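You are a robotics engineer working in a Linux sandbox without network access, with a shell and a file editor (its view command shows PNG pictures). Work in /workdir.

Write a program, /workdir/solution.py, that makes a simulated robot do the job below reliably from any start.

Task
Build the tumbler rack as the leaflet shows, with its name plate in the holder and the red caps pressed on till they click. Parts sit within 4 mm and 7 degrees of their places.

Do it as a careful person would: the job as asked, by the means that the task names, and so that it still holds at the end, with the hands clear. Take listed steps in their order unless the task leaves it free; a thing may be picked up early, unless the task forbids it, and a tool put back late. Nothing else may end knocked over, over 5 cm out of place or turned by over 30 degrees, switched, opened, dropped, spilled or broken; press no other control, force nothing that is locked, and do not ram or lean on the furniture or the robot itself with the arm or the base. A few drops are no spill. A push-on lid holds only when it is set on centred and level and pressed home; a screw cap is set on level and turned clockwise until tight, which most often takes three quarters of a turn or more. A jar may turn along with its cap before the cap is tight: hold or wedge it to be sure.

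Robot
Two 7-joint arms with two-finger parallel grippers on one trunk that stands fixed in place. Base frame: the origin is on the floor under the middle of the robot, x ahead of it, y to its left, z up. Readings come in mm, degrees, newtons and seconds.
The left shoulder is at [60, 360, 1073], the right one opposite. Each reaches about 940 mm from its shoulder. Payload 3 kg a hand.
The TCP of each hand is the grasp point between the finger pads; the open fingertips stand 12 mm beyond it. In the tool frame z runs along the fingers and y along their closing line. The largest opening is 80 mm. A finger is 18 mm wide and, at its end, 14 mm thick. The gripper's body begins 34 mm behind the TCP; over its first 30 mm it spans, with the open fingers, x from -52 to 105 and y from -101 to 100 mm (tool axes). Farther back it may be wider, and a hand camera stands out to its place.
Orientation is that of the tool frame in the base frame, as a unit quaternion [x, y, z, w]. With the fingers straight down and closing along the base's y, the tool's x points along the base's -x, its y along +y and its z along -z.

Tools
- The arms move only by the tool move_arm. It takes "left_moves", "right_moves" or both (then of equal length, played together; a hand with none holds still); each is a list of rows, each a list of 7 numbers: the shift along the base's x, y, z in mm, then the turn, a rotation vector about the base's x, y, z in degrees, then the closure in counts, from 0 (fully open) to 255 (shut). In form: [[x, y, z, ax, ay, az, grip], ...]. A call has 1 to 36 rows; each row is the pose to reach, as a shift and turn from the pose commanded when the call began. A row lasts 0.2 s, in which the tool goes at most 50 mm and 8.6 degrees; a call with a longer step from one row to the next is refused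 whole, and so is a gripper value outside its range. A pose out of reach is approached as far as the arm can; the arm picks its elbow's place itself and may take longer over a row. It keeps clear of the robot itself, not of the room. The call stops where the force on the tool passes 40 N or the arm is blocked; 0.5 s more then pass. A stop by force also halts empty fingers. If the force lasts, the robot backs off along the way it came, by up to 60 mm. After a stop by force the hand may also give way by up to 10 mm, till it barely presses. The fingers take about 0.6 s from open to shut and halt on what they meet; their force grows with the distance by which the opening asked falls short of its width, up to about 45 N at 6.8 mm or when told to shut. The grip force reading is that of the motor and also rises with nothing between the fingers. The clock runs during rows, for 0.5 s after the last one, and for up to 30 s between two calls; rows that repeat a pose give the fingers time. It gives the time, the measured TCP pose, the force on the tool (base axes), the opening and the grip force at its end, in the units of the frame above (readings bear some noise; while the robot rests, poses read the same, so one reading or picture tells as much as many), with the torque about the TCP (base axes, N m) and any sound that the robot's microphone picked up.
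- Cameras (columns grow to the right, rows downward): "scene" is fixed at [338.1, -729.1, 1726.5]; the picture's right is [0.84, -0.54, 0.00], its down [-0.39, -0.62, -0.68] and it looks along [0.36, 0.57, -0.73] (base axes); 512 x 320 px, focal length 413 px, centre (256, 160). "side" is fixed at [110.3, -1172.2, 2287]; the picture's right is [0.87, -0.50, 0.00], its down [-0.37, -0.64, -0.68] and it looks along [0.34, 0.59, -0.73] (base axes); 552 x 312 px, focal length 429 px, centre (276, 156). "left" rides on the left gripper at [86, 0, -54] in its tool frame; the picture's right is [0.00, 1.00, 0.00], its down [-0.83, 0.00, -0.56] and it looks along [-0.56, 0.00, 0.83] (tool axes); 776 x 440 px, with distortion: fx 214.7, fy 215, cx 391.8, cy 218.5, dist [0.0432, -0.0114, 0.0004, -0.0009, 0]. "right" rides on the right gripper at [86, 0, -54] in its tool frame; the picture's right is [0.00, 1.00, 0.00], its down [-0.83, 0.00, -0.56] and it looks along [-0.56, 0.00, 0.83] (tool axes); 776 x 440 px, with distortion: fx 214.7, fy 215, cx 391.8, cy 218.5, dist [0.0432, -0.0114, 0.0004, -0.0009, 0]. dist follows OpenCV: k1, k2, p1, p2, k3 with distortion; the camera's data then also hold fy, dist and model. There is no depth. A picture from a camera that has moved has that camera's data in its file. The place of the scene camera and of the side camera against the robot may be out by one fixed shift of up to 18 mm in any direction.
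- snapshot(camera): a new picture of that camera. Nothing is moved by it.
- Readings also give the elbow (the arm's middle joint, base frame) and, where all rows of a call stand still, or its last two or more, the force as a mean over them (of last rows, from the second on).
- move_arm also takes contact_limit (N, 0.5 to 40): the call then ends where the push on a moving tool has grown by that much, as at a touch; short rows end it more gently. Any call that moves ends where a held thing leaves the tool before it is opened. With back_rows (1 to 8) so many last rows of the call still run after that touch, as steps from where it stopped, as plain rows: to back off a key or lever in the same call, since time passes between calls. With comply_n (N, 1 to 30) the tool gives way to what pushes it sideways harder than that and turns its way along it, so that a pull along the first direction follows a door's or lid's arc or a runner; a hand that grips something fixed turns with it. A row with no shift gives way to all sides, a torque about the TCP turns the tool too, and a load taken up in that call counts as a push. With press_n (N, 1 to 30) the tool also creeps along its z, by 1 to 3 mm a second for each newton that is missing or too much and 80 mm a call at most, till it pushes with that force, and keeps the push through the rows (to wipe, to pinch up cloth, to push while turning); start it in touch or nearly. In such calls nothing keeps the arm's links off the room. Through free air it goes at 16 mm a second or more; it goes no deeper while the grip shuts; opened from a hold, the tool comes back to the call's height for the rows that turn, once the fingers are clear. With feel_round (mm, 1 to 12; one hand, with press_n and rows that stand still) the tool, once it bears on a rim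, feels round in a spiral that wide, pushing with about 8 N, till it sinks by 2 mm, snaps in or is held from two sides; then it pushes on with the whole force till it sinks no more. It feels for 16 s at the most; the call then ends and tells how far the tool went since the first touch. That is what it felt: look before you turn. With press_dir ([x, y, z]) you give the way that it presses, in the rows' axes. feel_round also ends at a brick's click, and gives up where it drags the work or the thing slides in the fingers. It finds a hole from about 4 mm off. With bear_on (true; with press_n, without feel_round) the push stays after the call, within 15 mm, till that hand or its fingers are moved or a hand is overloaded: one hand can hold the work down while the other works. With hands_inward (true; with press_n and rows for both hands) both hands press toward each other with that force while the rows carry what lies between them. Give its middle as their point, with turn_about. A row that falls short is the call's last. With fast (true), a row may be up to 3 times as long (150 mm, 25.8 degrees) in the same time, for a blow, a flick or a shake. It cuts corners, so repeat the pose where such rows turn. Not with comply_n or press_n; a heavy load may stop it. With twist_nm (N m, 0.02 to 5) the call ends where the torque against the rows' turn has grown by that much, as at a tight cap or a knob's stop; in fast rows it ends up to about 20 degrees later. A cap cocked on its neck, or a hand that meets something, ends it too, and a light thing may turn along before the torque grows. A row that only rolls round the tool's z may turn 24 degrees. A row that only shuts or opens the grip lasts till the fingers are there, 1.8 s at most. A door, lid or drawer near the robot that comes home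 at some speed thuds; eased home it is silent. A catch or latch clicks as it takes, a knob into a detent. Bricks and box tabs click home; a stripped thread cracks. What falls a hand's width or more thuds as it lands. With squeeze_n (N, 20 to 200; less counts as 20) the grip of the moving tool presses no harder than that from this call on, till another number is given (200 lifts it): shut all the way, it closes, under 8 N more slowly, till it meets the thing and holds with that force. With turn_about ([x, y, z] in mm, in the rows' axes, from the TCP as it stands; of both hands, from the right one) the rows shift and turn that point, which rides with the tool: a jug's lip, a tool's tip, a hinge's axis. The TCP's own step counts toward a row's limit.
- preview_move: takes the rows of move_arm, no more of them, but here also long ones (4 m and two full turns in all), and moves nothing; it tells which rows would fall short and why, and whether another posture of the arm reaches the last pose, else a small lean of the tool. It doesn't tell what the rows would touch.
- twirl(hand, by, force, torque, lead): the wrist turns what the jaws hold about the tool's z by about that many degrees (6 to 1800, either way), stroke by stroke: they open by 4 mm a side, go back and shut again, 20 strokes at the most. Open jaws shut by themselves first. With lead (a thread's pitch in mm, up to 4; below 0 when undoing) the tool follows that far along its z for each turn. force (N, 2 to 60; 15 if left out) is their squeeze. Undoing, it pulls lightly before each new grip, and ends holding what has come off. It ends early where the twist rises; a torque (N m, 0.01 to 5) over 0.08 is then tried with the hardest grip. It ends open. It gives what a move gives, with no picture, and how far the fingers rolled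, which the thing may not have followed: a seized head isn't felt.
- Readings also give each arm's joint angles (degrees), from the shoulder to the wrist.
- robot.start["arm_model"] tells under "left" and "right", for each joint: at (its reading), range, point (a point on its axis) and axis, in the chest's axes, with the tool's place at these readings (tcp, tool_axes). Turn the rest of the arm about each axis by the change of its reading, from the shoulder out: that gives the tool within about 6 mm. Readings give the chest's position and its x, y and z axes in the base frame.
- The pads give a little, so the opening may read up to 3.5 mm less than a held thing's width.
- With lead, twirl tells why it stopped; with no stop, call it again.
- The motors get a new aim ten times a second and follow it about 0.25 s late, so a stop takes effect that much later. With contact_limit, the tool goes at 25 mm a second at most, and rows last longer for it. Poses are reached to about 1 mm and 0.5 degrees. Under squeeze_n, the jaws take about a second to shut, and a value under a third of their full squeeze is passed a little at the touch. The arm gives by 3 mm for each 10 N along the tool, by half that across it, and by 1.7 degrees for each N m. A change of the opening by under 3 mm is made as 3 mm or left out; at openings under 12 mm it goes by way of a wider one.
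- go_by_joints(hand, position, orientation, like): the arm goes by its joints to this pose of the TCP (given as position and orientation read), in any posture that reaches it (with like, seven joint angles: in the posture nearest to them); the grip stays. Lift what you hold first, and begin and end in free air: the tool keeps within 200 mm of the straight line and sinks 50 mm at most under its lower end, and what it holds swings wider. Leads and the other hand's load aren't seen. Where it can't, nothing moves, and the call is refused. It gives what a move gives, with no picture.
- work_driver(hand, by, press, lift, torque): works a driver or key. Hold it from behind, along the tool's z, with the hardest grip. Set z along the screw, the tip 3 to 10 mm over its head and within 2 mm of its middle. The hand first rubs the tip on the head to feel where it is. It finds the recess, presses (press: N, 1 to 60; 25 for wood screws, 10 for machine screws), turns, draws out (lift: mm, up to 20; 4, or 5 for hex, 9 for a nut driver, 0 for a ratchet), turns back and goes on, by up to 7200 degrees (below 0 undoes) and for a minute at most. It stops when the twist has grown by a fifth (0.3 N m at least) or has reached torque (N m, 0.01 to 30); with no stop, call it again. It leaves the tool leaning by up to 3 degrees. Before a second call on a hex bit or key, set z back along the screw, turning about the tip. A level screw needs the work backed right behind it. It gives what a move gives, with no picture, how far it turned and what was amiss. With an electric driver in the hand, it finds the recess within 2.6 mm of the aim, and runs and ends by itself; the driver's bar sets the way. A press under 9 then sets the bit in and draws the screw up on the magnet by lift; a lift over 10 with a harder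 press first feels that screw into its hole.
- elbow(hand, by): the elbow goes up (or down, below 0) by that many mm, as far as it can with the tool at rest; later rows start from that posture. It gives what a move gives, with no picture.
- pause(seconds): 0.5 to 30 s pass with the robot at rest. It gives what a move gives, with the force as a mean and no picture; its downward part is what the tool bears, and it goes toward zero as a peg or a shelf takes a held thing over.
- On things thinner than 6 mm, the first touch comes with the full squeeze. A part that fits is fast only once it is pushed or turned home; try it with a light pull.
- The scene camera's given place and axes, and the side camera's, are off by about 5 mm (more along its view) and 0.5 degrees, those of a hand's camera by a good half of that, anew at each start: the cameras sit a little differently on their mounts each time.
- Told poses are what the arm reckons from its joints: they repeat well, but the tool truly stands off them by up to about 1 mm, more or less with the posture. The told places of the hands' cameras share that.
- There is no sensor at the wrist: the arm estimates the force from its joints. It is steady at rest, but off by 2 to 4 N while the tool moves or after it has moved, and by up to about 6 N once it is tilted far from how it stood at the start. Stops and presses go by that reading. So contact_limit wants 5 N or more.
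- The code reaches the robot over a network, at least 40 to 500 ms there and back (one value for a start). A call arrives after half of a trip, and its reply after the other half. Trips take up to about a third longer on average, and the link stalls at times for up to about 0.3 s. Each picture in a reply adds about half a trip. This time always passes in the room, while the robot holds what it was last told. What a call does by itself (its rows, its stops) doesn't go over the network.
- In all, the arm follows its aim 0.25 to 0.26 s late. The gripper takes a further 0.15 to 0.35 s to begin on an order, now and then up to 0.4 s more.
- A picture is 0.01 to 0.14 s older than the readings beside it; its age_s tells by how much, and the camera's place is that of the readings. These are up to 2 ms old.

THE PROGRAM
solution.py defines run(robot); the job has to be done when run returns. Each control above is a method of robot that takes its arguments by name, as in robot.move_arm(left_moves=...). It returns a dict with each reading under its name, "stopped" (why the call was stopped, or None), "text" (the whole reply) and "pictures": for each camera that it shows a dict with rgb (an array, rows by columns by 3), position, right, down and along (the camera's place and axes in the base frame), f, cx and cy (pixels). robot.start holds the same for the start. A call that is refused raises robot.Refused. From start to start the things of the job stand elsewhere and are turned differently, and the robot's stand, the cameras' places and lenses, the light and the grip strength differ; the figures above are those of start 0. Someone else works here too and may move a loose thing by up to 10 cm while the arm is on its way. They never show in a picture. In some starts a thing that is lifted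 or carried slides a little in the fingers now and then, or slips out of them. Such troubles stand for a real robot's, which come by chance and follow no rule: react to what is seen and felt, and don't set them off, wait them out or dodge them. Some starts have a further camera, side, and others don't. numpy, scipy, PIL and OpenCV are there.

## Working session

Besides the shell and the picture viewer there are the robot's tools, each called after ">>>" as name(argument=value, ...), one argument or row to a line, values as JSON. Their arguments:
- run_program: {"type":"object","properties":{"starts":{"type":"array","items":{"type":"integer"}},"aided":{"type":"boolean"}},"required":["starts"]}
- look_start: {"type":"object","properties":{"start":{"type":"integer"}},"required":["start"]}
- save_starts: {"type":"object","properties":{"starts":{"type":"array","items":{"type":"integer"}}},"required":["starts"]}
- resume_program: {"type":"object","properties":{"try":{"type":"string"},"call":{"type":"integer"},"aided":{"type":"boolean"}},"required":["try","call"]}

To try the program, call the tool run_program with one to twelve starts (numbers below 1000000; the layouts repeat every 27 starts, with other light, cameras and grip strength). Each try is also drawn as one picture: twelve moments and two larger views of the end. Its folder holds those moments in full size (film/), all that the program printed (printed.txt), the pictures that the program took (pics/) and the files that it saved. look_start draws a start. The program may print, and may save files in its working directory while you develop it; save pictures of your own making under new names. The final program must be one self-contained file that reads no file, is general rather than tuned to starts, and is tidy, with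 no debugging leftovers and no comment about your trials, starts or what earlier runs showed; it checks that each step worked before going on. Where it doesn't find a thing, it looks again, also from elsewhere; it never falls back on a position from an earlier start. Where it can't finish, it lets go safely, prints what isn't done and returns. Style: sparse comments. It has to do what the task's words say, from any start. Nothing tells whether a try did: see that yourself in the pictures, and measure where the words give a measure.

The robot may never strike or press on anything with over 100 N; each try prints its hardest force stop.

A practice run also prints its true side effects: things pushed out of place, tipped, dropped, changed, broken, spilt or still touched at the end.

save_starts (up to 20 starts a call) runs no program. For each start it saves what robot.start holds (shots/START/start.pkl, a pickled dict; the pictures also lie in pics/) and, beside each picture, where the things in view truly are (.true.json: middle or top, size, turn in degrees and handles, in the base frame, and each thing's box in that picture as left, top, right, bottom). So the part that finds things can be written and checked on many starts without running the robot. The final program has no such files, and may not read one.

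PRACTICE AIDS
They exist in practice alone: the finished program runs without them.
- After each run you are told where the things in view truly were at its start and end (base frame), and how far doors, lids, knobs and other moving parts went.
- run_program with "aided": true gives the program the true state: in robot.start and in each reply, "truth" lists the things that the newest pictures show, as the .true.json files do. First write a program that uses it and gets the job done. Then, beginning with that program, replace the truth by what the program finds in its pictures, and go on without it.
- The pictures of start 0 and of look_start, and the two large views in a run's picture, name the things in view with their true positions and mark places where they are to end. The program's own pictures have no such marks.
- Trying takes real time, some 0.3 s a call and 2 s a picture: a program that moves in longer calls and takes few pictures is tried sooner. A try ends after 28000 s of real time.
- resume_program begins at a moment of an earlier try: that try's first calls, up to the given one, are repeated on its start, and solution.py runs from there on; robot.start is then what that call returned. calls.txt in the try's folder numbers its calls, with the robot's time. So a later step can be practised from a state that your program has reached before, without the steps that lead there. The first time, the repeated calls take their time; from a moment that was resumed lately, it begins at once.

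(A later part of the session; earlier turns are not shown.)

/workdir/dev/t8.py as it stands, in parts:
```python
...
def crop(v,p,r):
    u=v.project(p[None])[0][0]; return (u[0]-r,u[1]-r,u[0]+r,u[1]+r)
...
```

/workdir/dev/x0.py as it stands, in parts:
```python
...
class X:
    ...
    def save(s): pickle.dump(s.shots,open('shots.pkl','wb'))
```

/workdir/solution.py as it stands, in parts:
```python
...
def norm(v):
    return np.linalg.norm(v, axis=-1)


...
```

>>> run_program(
  starts=[3836,4032,4060,4088,4106,4147,4177,4208,4217,4243,4291,4305],
)

```text
start 3836: the program ran to its end; ended at 673 s after 373 calls; force stops 0; side effects: none; picture: runs/044_start3836/film.png
truly, at the start (base frame, mm): rack floor middle [776.0, 39.0, 752.0], turned -92.0 degrees; corner post middle [865.0, -192.0, 803.0], turned -90.0 degrees; corner post middle [943.0, -341.0, 793.0], turned 19.0 degrees; corner post middle [936.0, -420.0, 793.0], turned -22.0 degrees; corner post middle [790.0, -445.0, 793.0], turned -80.0 degrees; rack wall middle [793.0, 451.0, 788.0], turned -5.0 degrees; rack wall middle [790.0, 420.0, 788.0], turned -5.0 degrees; rack wall middle [787.0, 389.0, 788.0], turned -5.0 degrees; rack wall middle [785.0, 358.0, 788.0], turned -5.0 degrees; lower divider middle [782.0, 327.0, 787.0], turned -5.0 degrees; upper divider middle [777.0, 265.0, 787.0], turned -5.0 degrees; lower divider middle [779.0, 296.0, 787.0], turned -5.0 degrees; upper divider middle [774.0, 234.0, 787.0], turned -5.0 degrees; name plate middle [685.0, -285.0, 773.0], turned -90.0 degrees; post cap middle [762.0, -194.0, 755.0], turned 39.0 degrees; post cap middle [830.0, -289.0, 755.0], turned 33.0 degrees
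truly, at the end (base frame, mm): rack floor middle [695.0, 5.0, 752.0], turned -89.0 degrees; corner post middle [818.0, 124.0, 800.0], turned -90.0 degrees; corner post middle [583.0, 122.0, 800.0], turned 90.0 degrees; corner post middle [585.0, -114.0, 800.0], turned 91.0 degrees; corner post middle [822.0, -111.0, 800.0], turned -89.0 degrees; rack wall middle [584.0, 3.0, 804.0], turned -89.0 degrees; rack wall middle [701.0, 123.0, 804.0], turned 1.0 degrees; rack wall middle [705.0, -112.0, 804.0], turned 1.0 degrees; rack wall middle [820.0, 7.0, 804.0], turned -89.0 degrees; lower divider middle [663.0, 4.0, 803.0], turned -89.0 degrees; upper divider middle [703.0, -34.0, 803.0], turned 1.0 degrees; lower divider middle [741.0, 5.0, 803.0], turned -89.0 degrees; upper divider middle [701.0, 44.0, 803.0], turned 1.0 degrees; name plate middle [559.0, 3.0, 771.0], turned -89.0 degrees; post cap middle [822.0, -111.0, 852.0], turned 21.0 degrees; post cap middle [583.0, 122.0, 852.0], turned 34.0 degrees
The rack is built.

start 4032: the program ran to its end; ended at 775 s after 453 calls; force stops 1, the hardest at 40 N; side effects: none; picture: runs/044_start4032/film.png
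truly, at the start (base frame, mm): rack floor middle [771.0, 14.0, 752.0], turned -94.0 degrees; corner post middle [872.0, -196.0, 803.0], turned -92.0 degrees; corner post middle [808.0, -354.0, 801.0], turned -104.0 degrees; corner post middle [918.0, -403.0, 801.0], turned 92.0 degrees; corner post middle [864.0, -382.0, 803.0], turned -92.0 degrees; rack wall middle [775.0, 457.0, 788.0], turned -3.0 degrees; rack wall middle [773.0, 426.0, 788.0], turned -3.0 degrees; rack wall middle [771.0, 395.0, 788.0], turned -3.0 degrees; rack wall middle [769.0, 364.0, 788.0], turned -3.0 degrees; lower divider middle [768.0, 333.0, 787.0], turned -3.0 degrees; upper divider middle [764.0, 271.0, 787.0], turned -3.0 degrees; lower divider middle [766.0, 302.0, 787.0], turned -3.0 degrees; upper divider middle [762.0, 240.0, 787.0], turned -3.0 degrees; name plate middle [688.0, -281.0, 773.0], turned -92.0 degrees; post cap middle [768.0, -231.0, 755.0], turned 157.0 degrees; post cap middle [908.0, -323.0, 755.0], turned 87.0 degrees
truly, at the end (base frame, mm): rack floor middle [687.0, 18.0, 752.0], turned -87.0 degrees; corner post middle [806.0, 142.0, 800.0], turned -86.0 degrees; corner post middle [819.0, -93.0, 800.0], turned -86.0 degrees; corner post middle [583.0, -107.0, 800.0], turned 92.0 degrees; corner post middle [570.0, 129.0, 800.0], turned -87.0 degrees; rack wall middle [576.0, 11.0, 804.0], turned -87.0 degrees; rack wall middle [688.0, 135.0, 804.0], turned 3.0 degrees; rack wall middle [812.0, 25.0, 804.0], turned -87.0 degrees; rack wall middle [701.0, -101.0, 804.0], turned 3.0 degrees; lower divider middle [655.0, 15.0, 803.0], turned -87.0 degrees; upper divider middle [696.0, -22.0, 803.0], turned 3.0 degrees; lower divider middle [733.0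, 20.0, 803.0], turned -87.0 degrees; upper divider middle [693.0, 57.0, 803.0], turned 3.0 degrees; name plate middle [552.0, 10.0, 771.0], turned -87.0 degrees; post cap middle [819.0, -93.0, 852.0], turned 157.0 degrees; post cap middle [583.0, -107.0, 852.0], turned 100.0 degrees
Setback: the rack floor is no longer where it was.
Setback: the corner post has half slipped out.
Setback: no way is found to bring the next corner post to its place.
Setback: the corner post slipped out.
Setback: the rack wall slipped out.
The rack is built.

start 4060: the program ran to its end; ended at 723 s after 408 calls; force stops 0; side effects: none; picture: runs/044_start4060/film.png
truly, at the start (base frame, mm): rack floor middle [771.0, -8.0, 752.0], turned -97.0 degrees; corner post middle [791.0, -264.0, 801.0], turned -74.0 degrees; corner post middle [788.0, -433.0, 801.0], turned 22.0 degrees; corner post middle [873.0, -480.0, 793.0], turned 17.0 degrees; corner post middle [865.0, -428.0, 803.0], turned -90.0 degrees; rack wall middle [775.0, 409.0, 788.0], turned -3.0 degrees; rack wall middle [774.0, 378.0, 788.0], turned -3.0 degrees; rack wall middle [772.0, 347.0, 788.0], turned -3.0 degrees; rack wall middle [771.0, 316.0, 788.0], turned -3.0 degrees; lower divider middle [769.0, 285.0, 787.0], turned -3.0 degrees; upper divider middle [767.0, 223.0, 787.0], turned -3.0 degrees; lower divider middle [768.0, 254.0, 787.0], turned -3.0 degrees; upper divider middle [765.0, 192.0, 787.0], turned -3.0 degrees; name plate middle [685.0, -335.0, 773.0], turned -90.0 degrees; post cap middle [765.0, -211.0, 755.0], turned -75.0 degrees; post cap middle [763.0, -316.0, 755.0], turned -69.0 degrees
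truly, at the end (base frame, mm): rack floor middle [692.0, -2.0, 752.0], turned -92.0 degrees; corner post middle [821.0, 111.0, 800.0], turned -92.0 degrees; corner post middle [813.0, -124.0, 800.0], turned -3.0 degrees; corner post middle [577.0, -116.0, 800.0], turned 88.0 degrees; corner post middle [585.0, 119.0, 800.0], turned -1.0 degrees; rack wall middle [580.0, 2.0, 804.0], turned -92.0 degrees; rack wall middle [704.0, 116.0, 804.0], turned -2.0 degrees; rack wall middle [695.0, -120.0, 804.0], turned -2.0 degrees; rack wall middle [817.0, -6.0, 804.0], turned -92.0 degrees; lower divider middle [739.0, -4.0, 803.0], turned -92.0 degrees; upper divider middle [698.0, -41.0, 803.0], turned -2.0 degrees; lower divider middle [660.0, -1.0, 803.0], turned -92.0 degrees; upper divider middle [702.0, 37.0, 803.0], turned -2.0 degrees; name plate middle [557.0, 3.0, 771.0], turned -92.0 degrees; post cap middle [813.0, -124.0, 852.0], turned -82.0 degrees; post cap middle [821.0, 111.0, 852.0], turned -6.0 degrees
Setback: the rack floor is no longer where it was.
Setback: the upper divider slipped out.
The rack is built.

start 4088: the program ran to its end; ended at 703 s after 389 calls; force stops 1, the hardest at 40 N; side effects: none; picture: runs/044_start4088/film.png
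truly, at the start (base frame, mm): rack floor middle [776.0, 27.0, 752.0], turned 10.0 degrees; corner post middle [865.0, -192.0, 803.0], turned -90.0 degrees; corner post middle [942.0, -339.0, 793.0], turned -175.0 degrees; corner post middle [865.0, -316.0, 803.0], turned -90.0 degrees; corner post middle [865.0, -378.0, 803.0], turned -90.0 degrees; rack wall middle [778.0, 457.0, 788.0], turned -4.0 degrees; rack wall middle [776.0, 426.0, 788.0], turned -4.0 degrees; rack wall middle [774.0, 395.0, 788.0], turned -4.0 degrees; rack wall middle [772.0, 364.0, 788.0], turned -4.0 degrees; lower divider middle [770.0, 334.0, 787.0], turned -4.0 degrees; upper divider middle [766.0, 272.0, 787.0], turned -4.0 degrees; lower divider middle [768.0, 303.0, 787.0], turned -4.0 degrees; upper divider middle [764.0, 241.0, 787.0], turned -4.0 degrees; name plate middle [685.0, -285.0, 773.0], turned -90.0 degrees; post cap middle [794.0, -175.0, 755.0], turned -53.0 degrees; post cap middle [775.0, -254.0, 755.0], turned -90.0 degrees
truly, at the end (base frame, mm): rack floor middle [671.0, 5.0, 752.0], turned 5.0 degrees; corner post middle [778.0, 141.0, 800.0], turned -85.0 degrees; corner post middle [564.0, -116.0, 800.0], turned -85.0 degrees; corner post middle [542.0, 119.0, 800.0], turned -85.0 degrees; corner post middle [798.0, -95.0, 800.0], turned -86.0 degrees; rack wall middle [789.0, 23.0, 804.0], turned -85.0 degrees; rack wall middle [682.0, -106.0, 804.0], turned 5.0 degrees; rack wall middle [553.0, 2.0, 804.0], turned -85.0 degrees; rack wall middle [661.0, 130.0, 804.0], turned 5.0 degrees; lower divider middle [674.0, -27.0, 803.0], turned 5.0 degrees; upper divider middle [710.0, 15.0, 803.0], turned -85.0 degrees; lower divider middle [667.0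, 51.0, 803.0], turned 5.0 degrees; upper divider middle [631.0, 8.0, 803.0], turned -85.0 degrees; name plate middle [684.0, -130.0, 771.0], turned -175.0 degrees; post cap middle [542.0, 119.0, 852.0], turned -46.0 degrees; post cap middle [798.0, -95.0, 852.0], turned -97.0 degrees
Setback: the rack floor is no longer where it was.
The rack is built.

start 4106: the program ran to its end; ended at 975 s after 495 calls; force stops 1, the hardest at 40 N; side effects: none; picture: runs/044_start4106/film.png
truly, at the start (base frame, mm): rack floor middle [776.0, 39.0, 752.0], turned -92.0 degrees; corner post middle [865.0, -192.0, 803.0], turned -90.0 degrees; corner post middle [943.0, -341.0, 793.0], turned 19.0 degrees; corner post middle [936.0, -420.0, 793.0], turned -22.0 degrees; corner post middle [790.0, -445.0, 793.0], turned -80.0 degrees; rack wall middle [793.0, 451.0, 788.0], turned -5.0 degrees; rack wall middle [790.0, 420.0, 788.0], turned -5.0 degrees; rack wall middle [787.0, 389.0, 788.0], turned -5.0 degrees; rack wall middle [785.0, 358.0, 788.0], turned -5.0 degrees; lower divider middle [782.0, 327.0, 787.0], turned -5.0 degrees; upper divider middle [777.0, 265.0, 787.0], turned -5.0 degrees; lower divider middle [779.0, 296.0, 787.0], turned -5.0 degrees; upper divider middle [774.0, 234.0, 787.0], turned -5.0 degrees; name plate middle [685.0, -285.0, 773.0], turned -90.0 degrees; post cap middle [762.0, -194.0, 755.0], turned 39.0 degrees; post cap middle [830.0, -289.0, 755.0], turned 33.0 degrees
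truly, at the end (base frame, mm): rack floor middle [690.0, 4.0, 752.0], turned -89.0 degrees; corner post middle [813.0, 124.0, 800.0], turned -89.0 degrees; corner post middle [577.0, 120.0, 800.0], turned 89.0 degrees; corner post middle [581.0, -116.0, 800.0], turned 91.0 degrees; corner post middle [817.0, -113.0, 800.0], turned -89.0 degrees; rack wall middle [579.0, 2.0, 804.0], turned -89.0 degrees; rack wall middle [696.0, 122.0, 804.0], turned -179.0 degrees; rack wall middle [699.0, -115.0, 804.0], turned 1.0 degrees; rack wall middle [815.0, 6.0, 804.0], turned -89.0 degrees; lower divider middle [658.0, 2.0, 803.0], turned -89.0 degrees; upper divider middle [697.0, -37.0, 803.0], turned 1.0 degrees; lower divider middle [736.0, 4.0, 803.0], turned -89.0 degrees; upper divider middle [696.0, 43.0, 803.0], turned 1.0 degrees; name plate middle [555.0, 1.0, 771.0], turned -90.0 degrees; post cap middle [813.0, 124.0, 852.0], turned -27.0 degrees; post cap middle [577.0, 120.0, 852.0], turned 32.0 degrees
Setback: the rack wall slipped out.
Setback: an arm was stopped.
Setback: the post cap is no longer where it was.
The rack is built.

start 4147: the program ran to its end; ended at 646 s after 396 calls; force stops 0; side effects: none; picture: runs/044_start4147/film.png
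truly, at the start (base frame, mm): rack floor middle [771.0, 23.0, 752.0], turned -90.0 degrees; corner post middle [897.0, -439.0, 793.0], turned -80.0 degrees; corner post middle [788.0, -308.0, 801.0], turned -30.0 degrees; corner post middle [954.0, -358.0, 793.0], turned 89.0 degrees; corner post middle [865.0, -378.0, 803.0], turned -90.0 degrees; rack wall middle [775.0, 443.0, 788.0], turned 0.0 degrees; rack wall middle [775.0, 412.0, 788.0], turned 0.0 degrees; rack wall middle [775.0, 381.0, 788.0], turned 0.0 degrees; rack wall middle [775.0, 350.0, 788.0], turned 0.0 degrees; lower divider middle [775.0, 319.0, 787.0], turned 0.0 degrees; upper divider middle [775.0, 257.0, 787.0], turned 0.0 degrees; lower divider middle [775.0, 288.0, 787.0], turned 0.0 degrees; upper divider middle [775.0, 226.0, 787.0], turned 0.0 degrees; name plate middle [685.0, -285.0, 773.0], turned -90.0 degrees; post cap middle [765.0, -428.0, 752.0], turned -85.0 degrees; post cap middle [836.0, -437.0, 747.0], turned 65.0 degrees
truly, at the end (base frame, mm): rack floor middle [694.0, 12.0, 752.0], turned -90.0 degrees; corner post middle [584.0, -107.0, 800.0], turned -89.0 degrees; corner post middle [819.0, 131.0, 800.0], turned 0.0 degrees; corner post middle [583.0, 129.0, 800.0], turned 91.0 degrees; corner post middle [820.0, -106.0, 800.0], turned -91.0 degrees; rack wall middle [583.0, 12.0, 804.0], turned -90.0 degrees; rack wall middle [702.0, -106.0, 804.0], turned 0.0 degrees; rack wall middle [701.0, 130.0, 804.0], turned 0.0 degrees; rack wall middle [820.0, 13.0, 804.0], turned -90.0 degrees; lower divider middle [662.0, 12.0, 803.0], turned -90.0 degrees; upper divider middle [701.0, -28.0, 803.0], turned 0.0 degrees; lower divider middle [740.0, 12.0,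 803.0], turned -90.0 degrees; upper divider middle [700.0, 51.0, 803.0], turned 0.0 degrees; name plate middle [559.0, 11.0, 771.0], turned -90.0 degrees; post cap middle [819.0, 131.0, 852.0], turned 25.0 degrees; post cap middle [584.0, -107.0, 852.0], turned 62.0 degrees
Setback: the rack floor is no longer where it was.
Setback: the upper divider slipped out.
The rack is built.

start 4177: the program ran to its end; ended at 786 s after 450 calls; force stops 0; side effects: none; picture: runs/044_start4177/film.png
truly, at the start (base frame, mm): rack floor middle [776.0, 87.0, 752.0], turned -79.0 degrees; corner post middle [932.0, -281.0, 801.0], turned -13.0 degrees; corner post middle [849.0, -386.0, 793.0], turned 75.0 degrees; corner post middle [837.0, -204.0, 801.0], turned 173.0 degrees; corner post middle [876.0, -335.0, 803.0], turned -91.0 degrees; rack wall middle [769.0, 513.0, 788.0], turned -1.0 degrees; rack wall middle [768.0, 482.0, 788.0], turned -1.0 degrees; rack wall middle [768.0, 451.0, 788.0], turned -1.0 degrees; rack wall middle [768.0, 420.0, 788.0], turned -1.0 degrees; lower divider middle [767.0, 389.0, 787.0], turned -1.0 degrees; upper divider middle [767.0, 327.0, 787.0], turned -1.0 degrees; lower divider middle [767.0, 358.0, 787.0], turned -1.0 degrees; upper divider middle [767.0, 296.0, 787.0], turned -1.0 degrees; name plate middle [698.0, -238.0, 773.0], turned -91.0 degrees; post cap middle [929.0, -365.0, 755.0], turned -71.0 degrees; post cap middle [788.0, -209.0, 755.0], turned -91.0 degrees
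truly, at the end (base frame, mm): rack floor middle [694.0, 45.0, 752.0], turned -87.0 degrees; corner post middle [590.0, -79.0, 800.0], turned 93.0 degrees; corner post middle [825.0, -66.0, 800.0], turned 3.0 degrees; corner post middle [813.0, 169.0, 800.0], turned -177.0 degrees; corner post middle [577.0, 156.0, 800.0], turned -87.0 degrees; rack wall middle [707.0, -73.0, 804.0], turned 3.0 degrees; rack wall middle [696.0, 163.0, 804.0], turned 3.0 degrees; rack wall middle [583.0, 38.0, 804.0], turned -87.0 degrees; rack wall middle [819.0, 51.0, 804.0], turned -87.0 degrees; lower divider middle [740.0, 46.0, 803.0], turned -87.0 degrees; upper divider middle [700.0, 83.0, 803.0], turned 3.0 degrees; lower divider middle [663.0, 42.0, 803.0], turned -87.0 degrees; upper divider middle [703.0, 5.0, 803.0], turned 3.0 degrees; name plate middle [560.0, 37.0, 771.0], turned -87.0 degrees; post cap middle [590.0, -79.0, 852.0], turned -39.0 degrees; post cap middle [813.0, 169.0, 852.0], turned -86.0 degrees
The rack is built.

start 4208: the program ran to its end; ended at 701 s after 387 calls; force stops 0; side effects: none; picture: runs/044_start4208/film.png
truly, at the start (base frame, mm): rack floor middle [776.0, -77.0, 752.0], turned -84.0 degrees; corner post middle [865.0, -292.0, 803.0], turned -90.0 degrees; corner post middle [865.0, -354.0, 803.0], turned -90.0 degrees; corner post middle [920.0, -526.0, 793.0], turned 155.0 degrees; corner post middle [801.0, -536.0, 793.0], turned 136.0 degrees; rack wall middle [781.0, 341.0, 788.0], turned 0.0 degrees; rack wall middle [781.0, 310.0, 788.0], turned 0.0 degrees; rack wall middle [781.0, 279.0, 788.0], turned 0.0 degrees; rack wall middle [781.0, 248.0, 788.0], turned 0.0 degrees; lower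 divider middle [781.0, 217.0, 787.0], turned 0.0 degrees; upper divider middle [781.0, 155.0, 787.0], turned 0.0 degrees; lower divider middle [781.0, 186.0, 787.0], turned 0.0 degrees; upper divider middle [781.0, 124.0, 787.0], turned 0.0 degrees; name plate middle [685.0, -385.0, 773.0], turned -90.0 degrees; post cap middle [775.0, -292.0, 755.0], turned -90.0 degrees; post cap middle [933.0, -439.0, 753.0], turned 132.0 degrees
truly, at the end (base frame, mm): rack floor middle [700.0, -50.0, 752.0], turned -88.0 degrees; corner post middle [592.0, -171.0, 800.0], turned -89.0 degrees; corner post middle [585.0, 66.0, 800.0], turned -88.0 degrees; corner post middle [828.0, -164.0, 800.0], turned -179.0 degrees; corner post middle [822.0, 71.0, 800.0], turned -179.0 degrees; rack wall middle [825.0, -46.0, 804.0], turned -88.0 degrees; rack wall middle [711.0, -167.0, 804.0], turned 2.0 degrees; rack wall middle [589.0, -52.0, 804.0], turned -89.0 degrees; rack wall middle [705.0, 69.0, 804.0], turned 1.0 degrees; lower divider middle [746.0, -48.0, 803.0], turned -88.0 degrees; upper divider middle [708.0, -89.0, 803.0], turned 1.0 degrees; lower divider middle [668.0, -50.0, 803.0], turned -88.0 degrees; upper divider middle [706.0, -10.0, 803.0], turned 1.0 degrees; name plate middle [565.0, -53.0, 771.0], turned -89.0 degrees; post cap middle [828.0, -164.0, 852.0], turned -86.0 degrees; post cap middle [592.0, -171.0, 852.0], turned -131.0 degrees
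Setback: the rack is not seen.
The rack is built.

start 4217: the program ran to its end; ended at 646 s after 374 calls; force stops 0; side effects: none; picture: runs/044_start4217/film.png
truly, at the start (base frame, mm): rack floor middle [775.0, -25.0, 752.0], turned -90.0 degrees; corner post middle [826.0, -220.0, 801.0], turned -4.0 degrees; corner post middle [816.0, -479.0, 793.0], turned -59.0 degrees; corner post middle [955.0, -463.0, 793.0], turned 86.0 degrees; corner post middle [773.0, -426.0, 801.0], turned -92.0 degrees; rack wall middle [779.0, 402.0, 788.0], turned 1.0 degrees; rack wall middle [779.0, 371.0, 788.0], turned 1.0 degrees; rack wall middle [780.0, 340.0, 788.0], turned 1.0 degrees; rack wall middle [781.0, 309.0, 788.0], turned 1.0 degrees; lower divider middle [781.0, 278.0, 787.0], turned 1.0 degrees; upper divider middle [782.0, 216.0, 787.0], turned 1.0 degrees; lower divider middle [782.0, 247.0, 787.0], turned 1.0 degrees; upper divider middle [783.0, 185.0, 787.0], turned 1.0 degrees; name plate middle [685.0, -335.0, 773.0], turned -90.0 degrees; post cap middle [824.0, -281.0, 755.0], turned 85.0 degrees; post cap middle [774.0, -369.0, 755.0], turned 159.0 degrees
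truly, at the end (base frame, mm): rack floor middle [691.0, 3.0, 752.0], turned -87.0 degrees; corner post middle [822.0, -108.0, 800.0], turned 3.0 degrees; corner post middle [574.0, 115.0, 800.0], turned -87.0 degrees; corner post middle [587.0, -121.0, 800.0], turned -177.0 degrees; corner post middle [810.0, 128.0, 800.0], turned -87.0 degrees; rack wall middle [580.0, -2.0, 804.0], turned -87.0 degrees; rack wall middle [693.0, 122.0, 804.0], turned 3.0 degrees; rack wall middle [704.0, -115.0, 804.0], turned 3.0 degrees; rack wall middle [816.0, 10.0, 804.0], turned -87.0 degrees; lower divider middle [737.0, 5.0, 803.0], turned -87.0 degrees; upper divider middle [699.0, -36.0, 803.0], turned 3.0 degrees; lower divider middle [659.0, 1.0, 803.0], turned -87.0 degrees; upper divider middle [697.0, 42.0, 803.0], turned 3.0 degrees; name plate middle [556.0, -4.0, 771.0], turned -87.0 degrees; post cap middle [822.0, -108.0, 852.0], turned 90.0 degrees; post cap middle [810.0, 128.0, 852.0], turned -149.0 degrees
The rack is built.

start 4243: the program ran to its end; ended at 635 s after 408 calls; force stops 0; side effects: none; picture: runs/044_start4243/film.png
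truly, at the start (base frame, mm): rack floor middle [774.0, 77.0, 752.0], turned -87.0 degrees; corner post middle [842.0, -173.0, 801.0], turned -155.0 degrees; corner post middle [882.0, -391.0, 793.0], turned 93.0 degrees; corner post middle [785.0, -171.0, 801.0], turned -25.0 degrees; corner post middle [842.0, -331.0, 801.0], turned -3.0 degrees; rack wall middle [775.0, 494.0, 788.0], turned 0.0 degrees; rack wall middle [775.0, 463.0, 788.0], turned 0.0 degrees; rack wall middle [775.0, 432.0, 788.0], turned 0.0 degrees; rack wall middle [775.0, 401.0, 788.0], turned 0.0 degrees; lower divider middle [775.0, 370.0, 787.0], turned 0.0 degrees; upper divider middle [775.0, 308.0, 787.0], turned 0.0 degrees; lower divider middle [775.0, 339.0, 787.0], turned 0.0 degrees; upper divider middle [775.0, 277.0, 787.0], turned 0.0 degrees; name plate middle [700.0, -225.0, 773.0], turned -90.0 degrees; post cap middle [819.0, -111.0, 755.0], turned -59.0 degrees; post cap middle [929.0, -297.0, 755.0], turned 167.0 degrees
truly, at the end (base frame, mm): rack floor middle [690.0, 54.0, 752.0], turned -88.0 degrees; corner post middle [576.0, 169.0, 800.0], turned -178.0 degrees; corner post middle [582.0, -67.0, 800.0], turned 91.0 degrees; corner post middle [811.0, 175.0, 800.0], turned 3.0 degrees; corner post middle [818.0, -61.0, 800.0], turned 2.0 degrees; rack wall middle [579.0, 52.0, 804.0], turned -88.0 degrees; rack wall middle [693.0, 171.0, 804.0], turned 1.0 degrees; rack wall middle [815.0, 57.0, 804.0], turned -88.0 degrees; rack wall middle [701.0, -65.0, 804.0], turned 1.0 degrees; lower divider middle [658.0, 53.0, 803.0], turned -88.0 degrees; upper divider middle [698.0, 14.0, 803.0], turned 1.0 degrees; lower divider middle [736.0, 55.0, 803.0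], turned -88.0 degrees; upper divider middle [696.0, 93.0, 803.0], turned 1.0 degrees; name plate middle [554.0, 50.0, 771.0], turned -88.0 degrees; post cap middle [576.0, 169.0, 852.0], turned -57.0 degrees; post cap middle [582.0, -67.0, 852.0], turned -160.0 degrees
The rack is built.

start 4291: the program ran to its end; ended at 714 s after 388 calls; force stops 0; side effects: none; picture: runs/044_start4291/film.png
truly, at the start (base frame, mm): rack floor middle [773.0, -35.0, 752.0], turned -98.0 degrees; corner post middle [865.0, -242.0, 803.0], turned -90.0 degrees; corner post middle [918.0, -379.0, 801.0], turned 156.0 degrees; corner post middle [865.0, -366.0, 803.0], turned -90.0 degrees; corner post middle [773.0, -299.0, 801.0], turned 42.0 degrees; rack wall middle [794.0, 409.0, 788.0], turned -4.0 degrees; rack wall middle [792.0, 378.0, 788.0], turned -4.0 degrees; rack wall middle [790.0, 347.0, 788.0], turned -4.0 degrees; rack wall middle [787.0, 316.0, 788.0], turned -4.0 degrees; lower divider middle [785.0, 285.0, 787.0], turned -4.0 degrees; upper divider middle [781.0, 224.0, 787.0], turned -4.0 degrees; lower divider middle [783.0, 254.0, 787.0], turned -4.0 degrees; upper divider middle [778.0, 193.0, 787.0], turned -4.0 degrees; name plate middle [685.0, -335.0, 773.0], turned -90.0 degrees; post cap middle [775.0, -242.0, 755.0], turned -90.0 degrees; post cap middle [914.0, -487.0, 747.0], turned -74.0 degrees
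truly, at the end (base frame, mm): rack floor middle [691.0, -2.0, 752.0], turned -92.0 degrees; corner post middle [584.0, 119.0, 800.0], turned -92.0 degrees; corner post middle [577.0, -117.0, 800.0], turned 178.0 degrees; corner post middle [819.0, 112.0, 800.0], turned -91.0 degrees; corner post middle [812.0, -124.0, 800.0], turned -3.0 degrees; rack wall middle [580.0, 2.0, 804.0], turned -92.0 degrees; rack wall middle [702.0, 116.0, 804.0], turned -2.0 degrees; rack wall middle [816.0, -5.0, 804.0], turned -92.0 degrees; rack wall middle [695.0, -121.0, 804.0], turned -2.0 degrees; lower divider middle [658.0, -1.0, 803.0], turned -92.0 degrees; upper divider middle [697.0, -41.0, 803.0], turned -2.0 degrees; lower divider middle [737.0, -4.0, 803.0], turned -92.0 degrees; upper divider middle [699.0, 37.0, 803.0], turned -2.0 degrees; name plate middle [556.0, 2.0, 771.0], turned -91.0 degrees; post cap middle [812.0, -124.0, 852.0], turned -96.0 degrees; post cap middle [577.0, -117.0, 852.0], turned -75.0 degrees
The rack is built.

start 4305: the program ran to its end; ended at 778 s after 464 calls; force stops 0; side effects: none; picture: runs/044_start4305/film.png
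truly, at the start (base frame, mm): rack floor middle [771.0, 72.0, 752.0], turned -81.0 degrees; corner post middle [811.0, -155.0, 801.0], turned 129.0 degrees; corner post middle [838.0, -387.0, 793.0], turned -51.0 degrees; corner post middle [766.0, -397.0, 793.0], turned -61.0 degrees; corner post middle [824.0, -296.0, 801.0], turned 41.0 degrees; rack wall middle [769.0, 505.0, 788.0], turned 0.0 degrees; rack wall middle [769.0, 474.0, 788.0], turned 0.0 degrees; rack wall middle [769.0, 443.0, 788.0], turned 0.0 degrees; rack wall middle [769.0, 412.0, 788.0], turned 0.0 degrees; lower divider middle [769.0, 381.0, 787.0], turned 0.0 degrees; upper divider middle [769.0, 319.0, 787.0], turned 0.0 degrees; lower divider middle [769.0, 350.0, 787.0], turned 0.0 degrees; upper divider middle [769.0, 288.0, 787.0], turned 0.0 degrees; name plate middle [685.0, -235.0, 773.0], turned -90.0 degrees; post cap middle [922.0, -266.0, 755.0], turned -92.0 degrees; post cap middle [762.0, -251.0, 755.0], turned 177.0 degrees
truly, at the end (base frame, mm): rack floor middle [692.0, 47.0, 752.0], turned -86.0 degrees; corner post middle [825.0, -62.0, 800.0], turned 94.0 degrees; corner post middle [590.0, -79.0, 800.0], turned 3.0 degrees; corner post middle [809.0, 174.0, 800.0], turned -86.0 degrees; corner post middle [573.0, 157.0, 800.0], turned 95.0 degrees; rack wall middle [581.0, 38.0, 804.0], turned -86.0 degrees; rack wall middle [692.0, 165.0, 804.0], turned 4.0 degrees; rack wall middle [708.0, -71.0, 804.0], turned 4.0 degrees; rack wall middle [817.0, 56.0, 804.0], turned -86.0 degrees; lower divider middle [660.0, 43.0, 803.0], turned -86.0 degrees; upper divider middle [702.0, 7.0, 803.0], turned 4.0 degrees; lower divider middle [738.0, 49.0, 803.0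], turned -86.0 degrees; upper divider middle [696.0, 86.0, 803.0], turned 4.0 degrees; name plate middle [557.0, 37.0, 771.0], turned -86.0 degrees; post cap middle [825.0, -62.0, 852.0], turned -93.0 degrees; post cap middle [809.0, 174.0, 852.0], turned 176.0 degrees
The rack is built.
```

```bash
cd /workdir && cmp solution.py runs/044_start4305/solution.py && echo same; python3 - <<'E'
import glob
import numpy as np
from PIL import Image, ImageDraw
from scipy import ndimage as N
W=Image.new('RGB',(4*400,3*330))
for i,d in enumerate(sorted(glob.glob('runs/044_*'))):
    im=Image.open(sorted(glob.glob(d+'/film/11_*'))[0]).convert('RGB')
    a=np.asarray(im).astype(int)
    m=(a[...,2]>a[...,0]+50)&(a[...,2]>a[...,1]+25)
    y=(a[...,0]>a[...,2]+90)&(a[...,1]>a[...,2]+50)
    g=(a[...,1]>a[...,0]+30)&(a[...,1]>a[...,2]+20)
    s=np.prod([N.uniform_filter(k.astype(float),70) for k in (m,y,g)],0)
    cy,cx=np.unravel_index(s.argmax(),s.shape)
    c=im.crop((cx-120,cy-99,cx+120,cy+99)).resize((400,330),Image.LANCZOS)
    ImageDraw.Draw(c).text((4,4),d[-4:],fill=(255,255,0),font_size=18,stroke_width=2,stroke_fill=(0,0,0))
    W.paste(c,((i%4)*400,(i//4)*330))
W.save('/tmp/ends044.png')
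T={
3836:((695,5,-89),[(818,124,-90),(583,122,90),(585,-114,91),(822,-111,-89)],[(584,3,-89),(701,123,1),(705,-112,1),(820,7,-89)],[(663,4,-89),(741,5,-89)],[(703,-34,1),(701,44,1)],(559,3,-89)),
4032:((687,18,-87),[(806,142,-86),(819,-93,-86),(583,-107,92),(570,129,-87)],[(576,11,-87),(688,135,3),(812,25,-87),(701,-101,3)],[(655,15,-87),(733,20,-87)],[(696,-22,3),(693,57,3)],(552,10,-87)),
4060:((692,-2,-92),[(821,111,-92),(813,-124,-3),(577,-116,88),(585,119,-1)],[(580,2,-92),(704,116,-2),(695,-120,-2),(817,-6,-92)],[(739,-4,-92),(660,-1,-92)],[(698,-41,-2),(702,37,-2)],(557,3,-92)),
4088:((671,5,5),[(778,141,-85),(564,-116,-85),(542,119,-85),(798,-95,-86)],[(789,23,-85),(682,-106,5),(553,2,-85),(661,130,5)],[(674,-27,5),(667,51,5)],[(710,15,-85),(631,8,-85)],(684,-130,-175)),
4106:((690,4,-89),[(813,124,-89),(577,120,89),(581,-116,91),(817,-113,-89)],[(579,2,-89),(696,122,-179),(699,-115,1),(815,6,-89)],[(658,2,-89),(736,4,-89)],[(697,-37,1),(696,43,1)],(555,1,-90)),
4147:((694,12,-90),[(584,-107,-89),(819,131,0),(583,129,91),(820,-106,-91)],[(583,12,-90),(702,-106,0),(701,130,0),(820,13,-90)],[(662,12,-90),(740,12,-90)],[(701,-28,0),(700,51,0)],(559,11,-90)),
4177:((694,45,-87),[(590,-79,93),(825,-66,3),(813,169,-177),(577,156,-87)],[(707,-73,3),(696,163,3),(583,38,-87),(819,51,-87)],[(740,46,-87),(663,42,-87)],[(700,83,3),(703,5,3)],(560,37,-87)),
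4208:((700,-50,-88),[(592,-171,-89),(585,66,-88),(828,-164,-179),(822,71,-179)],[(825,-46,-88),(711,-167,2),(589,-52,-89),(705,69,1)],[(746,-48,-88),(668,-50,-88)],[(708,-89,1),(706,-10,1)],(565,-53,-89)),
4217:((691,3,-87),[(822,-108,3),(574,115,-87),(587,-121,-177),(810,128,-87)],[(580,-2,-87),(693,122,3),(704,-115,3),(816,10,-87)],[(737,5,-87),(659,1,-87)],[(699,-36,3),(697,42,3)],(556,-4,-87)),
4243:((690,54,-88),[(576,169,-178),(582,-67,91),(811,175,3),(818,-61,2)],[(579,52,-88),(693,171,1),(815,57,-88),(701,-65,1)],[(658,53,-88),(736,55,-88)],[(698,14,1),(696,93,1)],(554,50,-88)),
4291:((691,-2,-92),[(584,119,-92),(577,-117,178),(819,112,-91),(812,-124,-3)],[(580,2,-92),(702,116,-2),(816,-5,-92),(695,-121,-2)],[(658,-1,-92),(737,-4,-92)],[(697,-41,-2),(699,37,-2)],(556,2,-91)),
4305:((692,47,-86),[(825,-62,94),(590,-79,3),(809,174,-86),(573,157,95)],[(581,38,-86),(692,165,4),(708,-71,4),(817,56,-86)],[(660,43,-86),(738,49,-86)],[(702,7,4),(696,86,4)],(557,37,-86))}
for s,(f,P,Wl,L,U,Nn) in T.items():
    a=np.radians(f[2]);R=np.array([[np.cos(a),np.sin(a)],[-np.sin(a),np.cos(a)]])
    loc=lambda p:R@(np.array(p[:2])-f[:2])-[0,7]
    e=[];an=[]
    for ps,pl in ((P,[(x,y) for x in(-118,118) for y in(-118,118)]),(Wl,[(0,118),(0,-118),(118,0),(-118,0)]),(L,[(0,39.3),(0,-39.3)]),(U,[(39.3,0),(-39.3,0)]),([Nn],[(0,-142)])):
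        for p in ps:
            e.append(min(np.linalg.norm(loc(p)-q) for q in pl)); an.append(abs((p[2]-f[2]+45)%90-45))
    print(s,round(max(e),1),max(an))
E
```

```text
same
3836 1.4 1
4032 1.7 1
4060 1.6 1
4088 1.4 1
4106 2.0 2
4147 1.4 1
4177 1.9 0
4208 2.3 1
4217 1.4 0
4243 1.9 1
4291 1.4 1
4305 1.8 1
```

View /tmp/ends044.png

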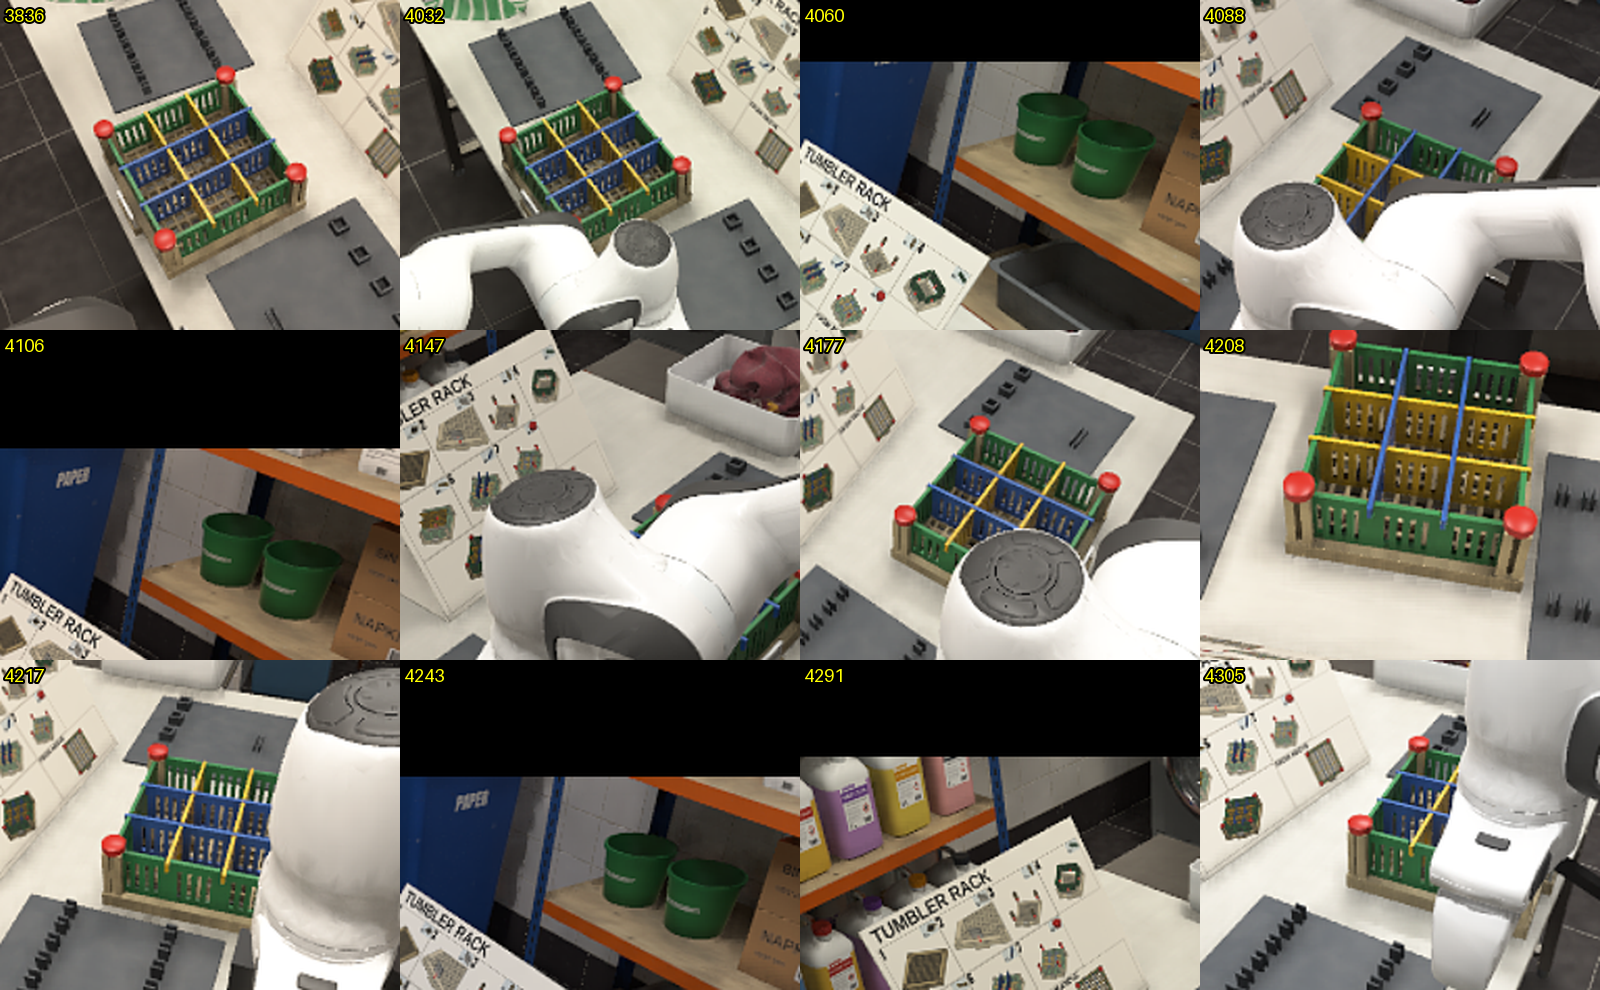

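```bash
cd /workdir && python3 - <<'E'
import glob,os
from PIL import Image, ImageDraw
ds=[d for d in sorted(glob.glob('runs/044_*')) if d[-4:] not in('3836','4208')]
for k in (0,1):
    W=Image.new('RGB',(1500,5*300))
    for r,d in enumerate(ds[5*k:5*k+5]):
        fs=sorted((f for f in glob.glob(d+'/pics/*.png') if 'left' in f or 'right' in f),key=lambda f:int(os.path.basename(f).split('_')[0]))
        a=Image.open(fs[-1]).convert('RGB').resize((530,300),Image.LANCZOS)
        ImageDraw.Draw(a).text((4,4),d[-4:],fill=(255,255,0),font_size=18,stroke_width=2,stroke_fill=(0,0,0))
        W.paste(a,(0,r*300))
        W.paste(Image.open(d+'/film.png').convert('RGB').crop((800,680,1280,980)),(535,r*300))
        W.paste(Image.open(sorted(glob.glob(d+'/film/11_*'))[0]).convert('RGB').crop((80,70,560,370)),(1020,r*300))
    W.save(f'/tmp/caps044_{k}.png')
E
```

```text
(no output)
```

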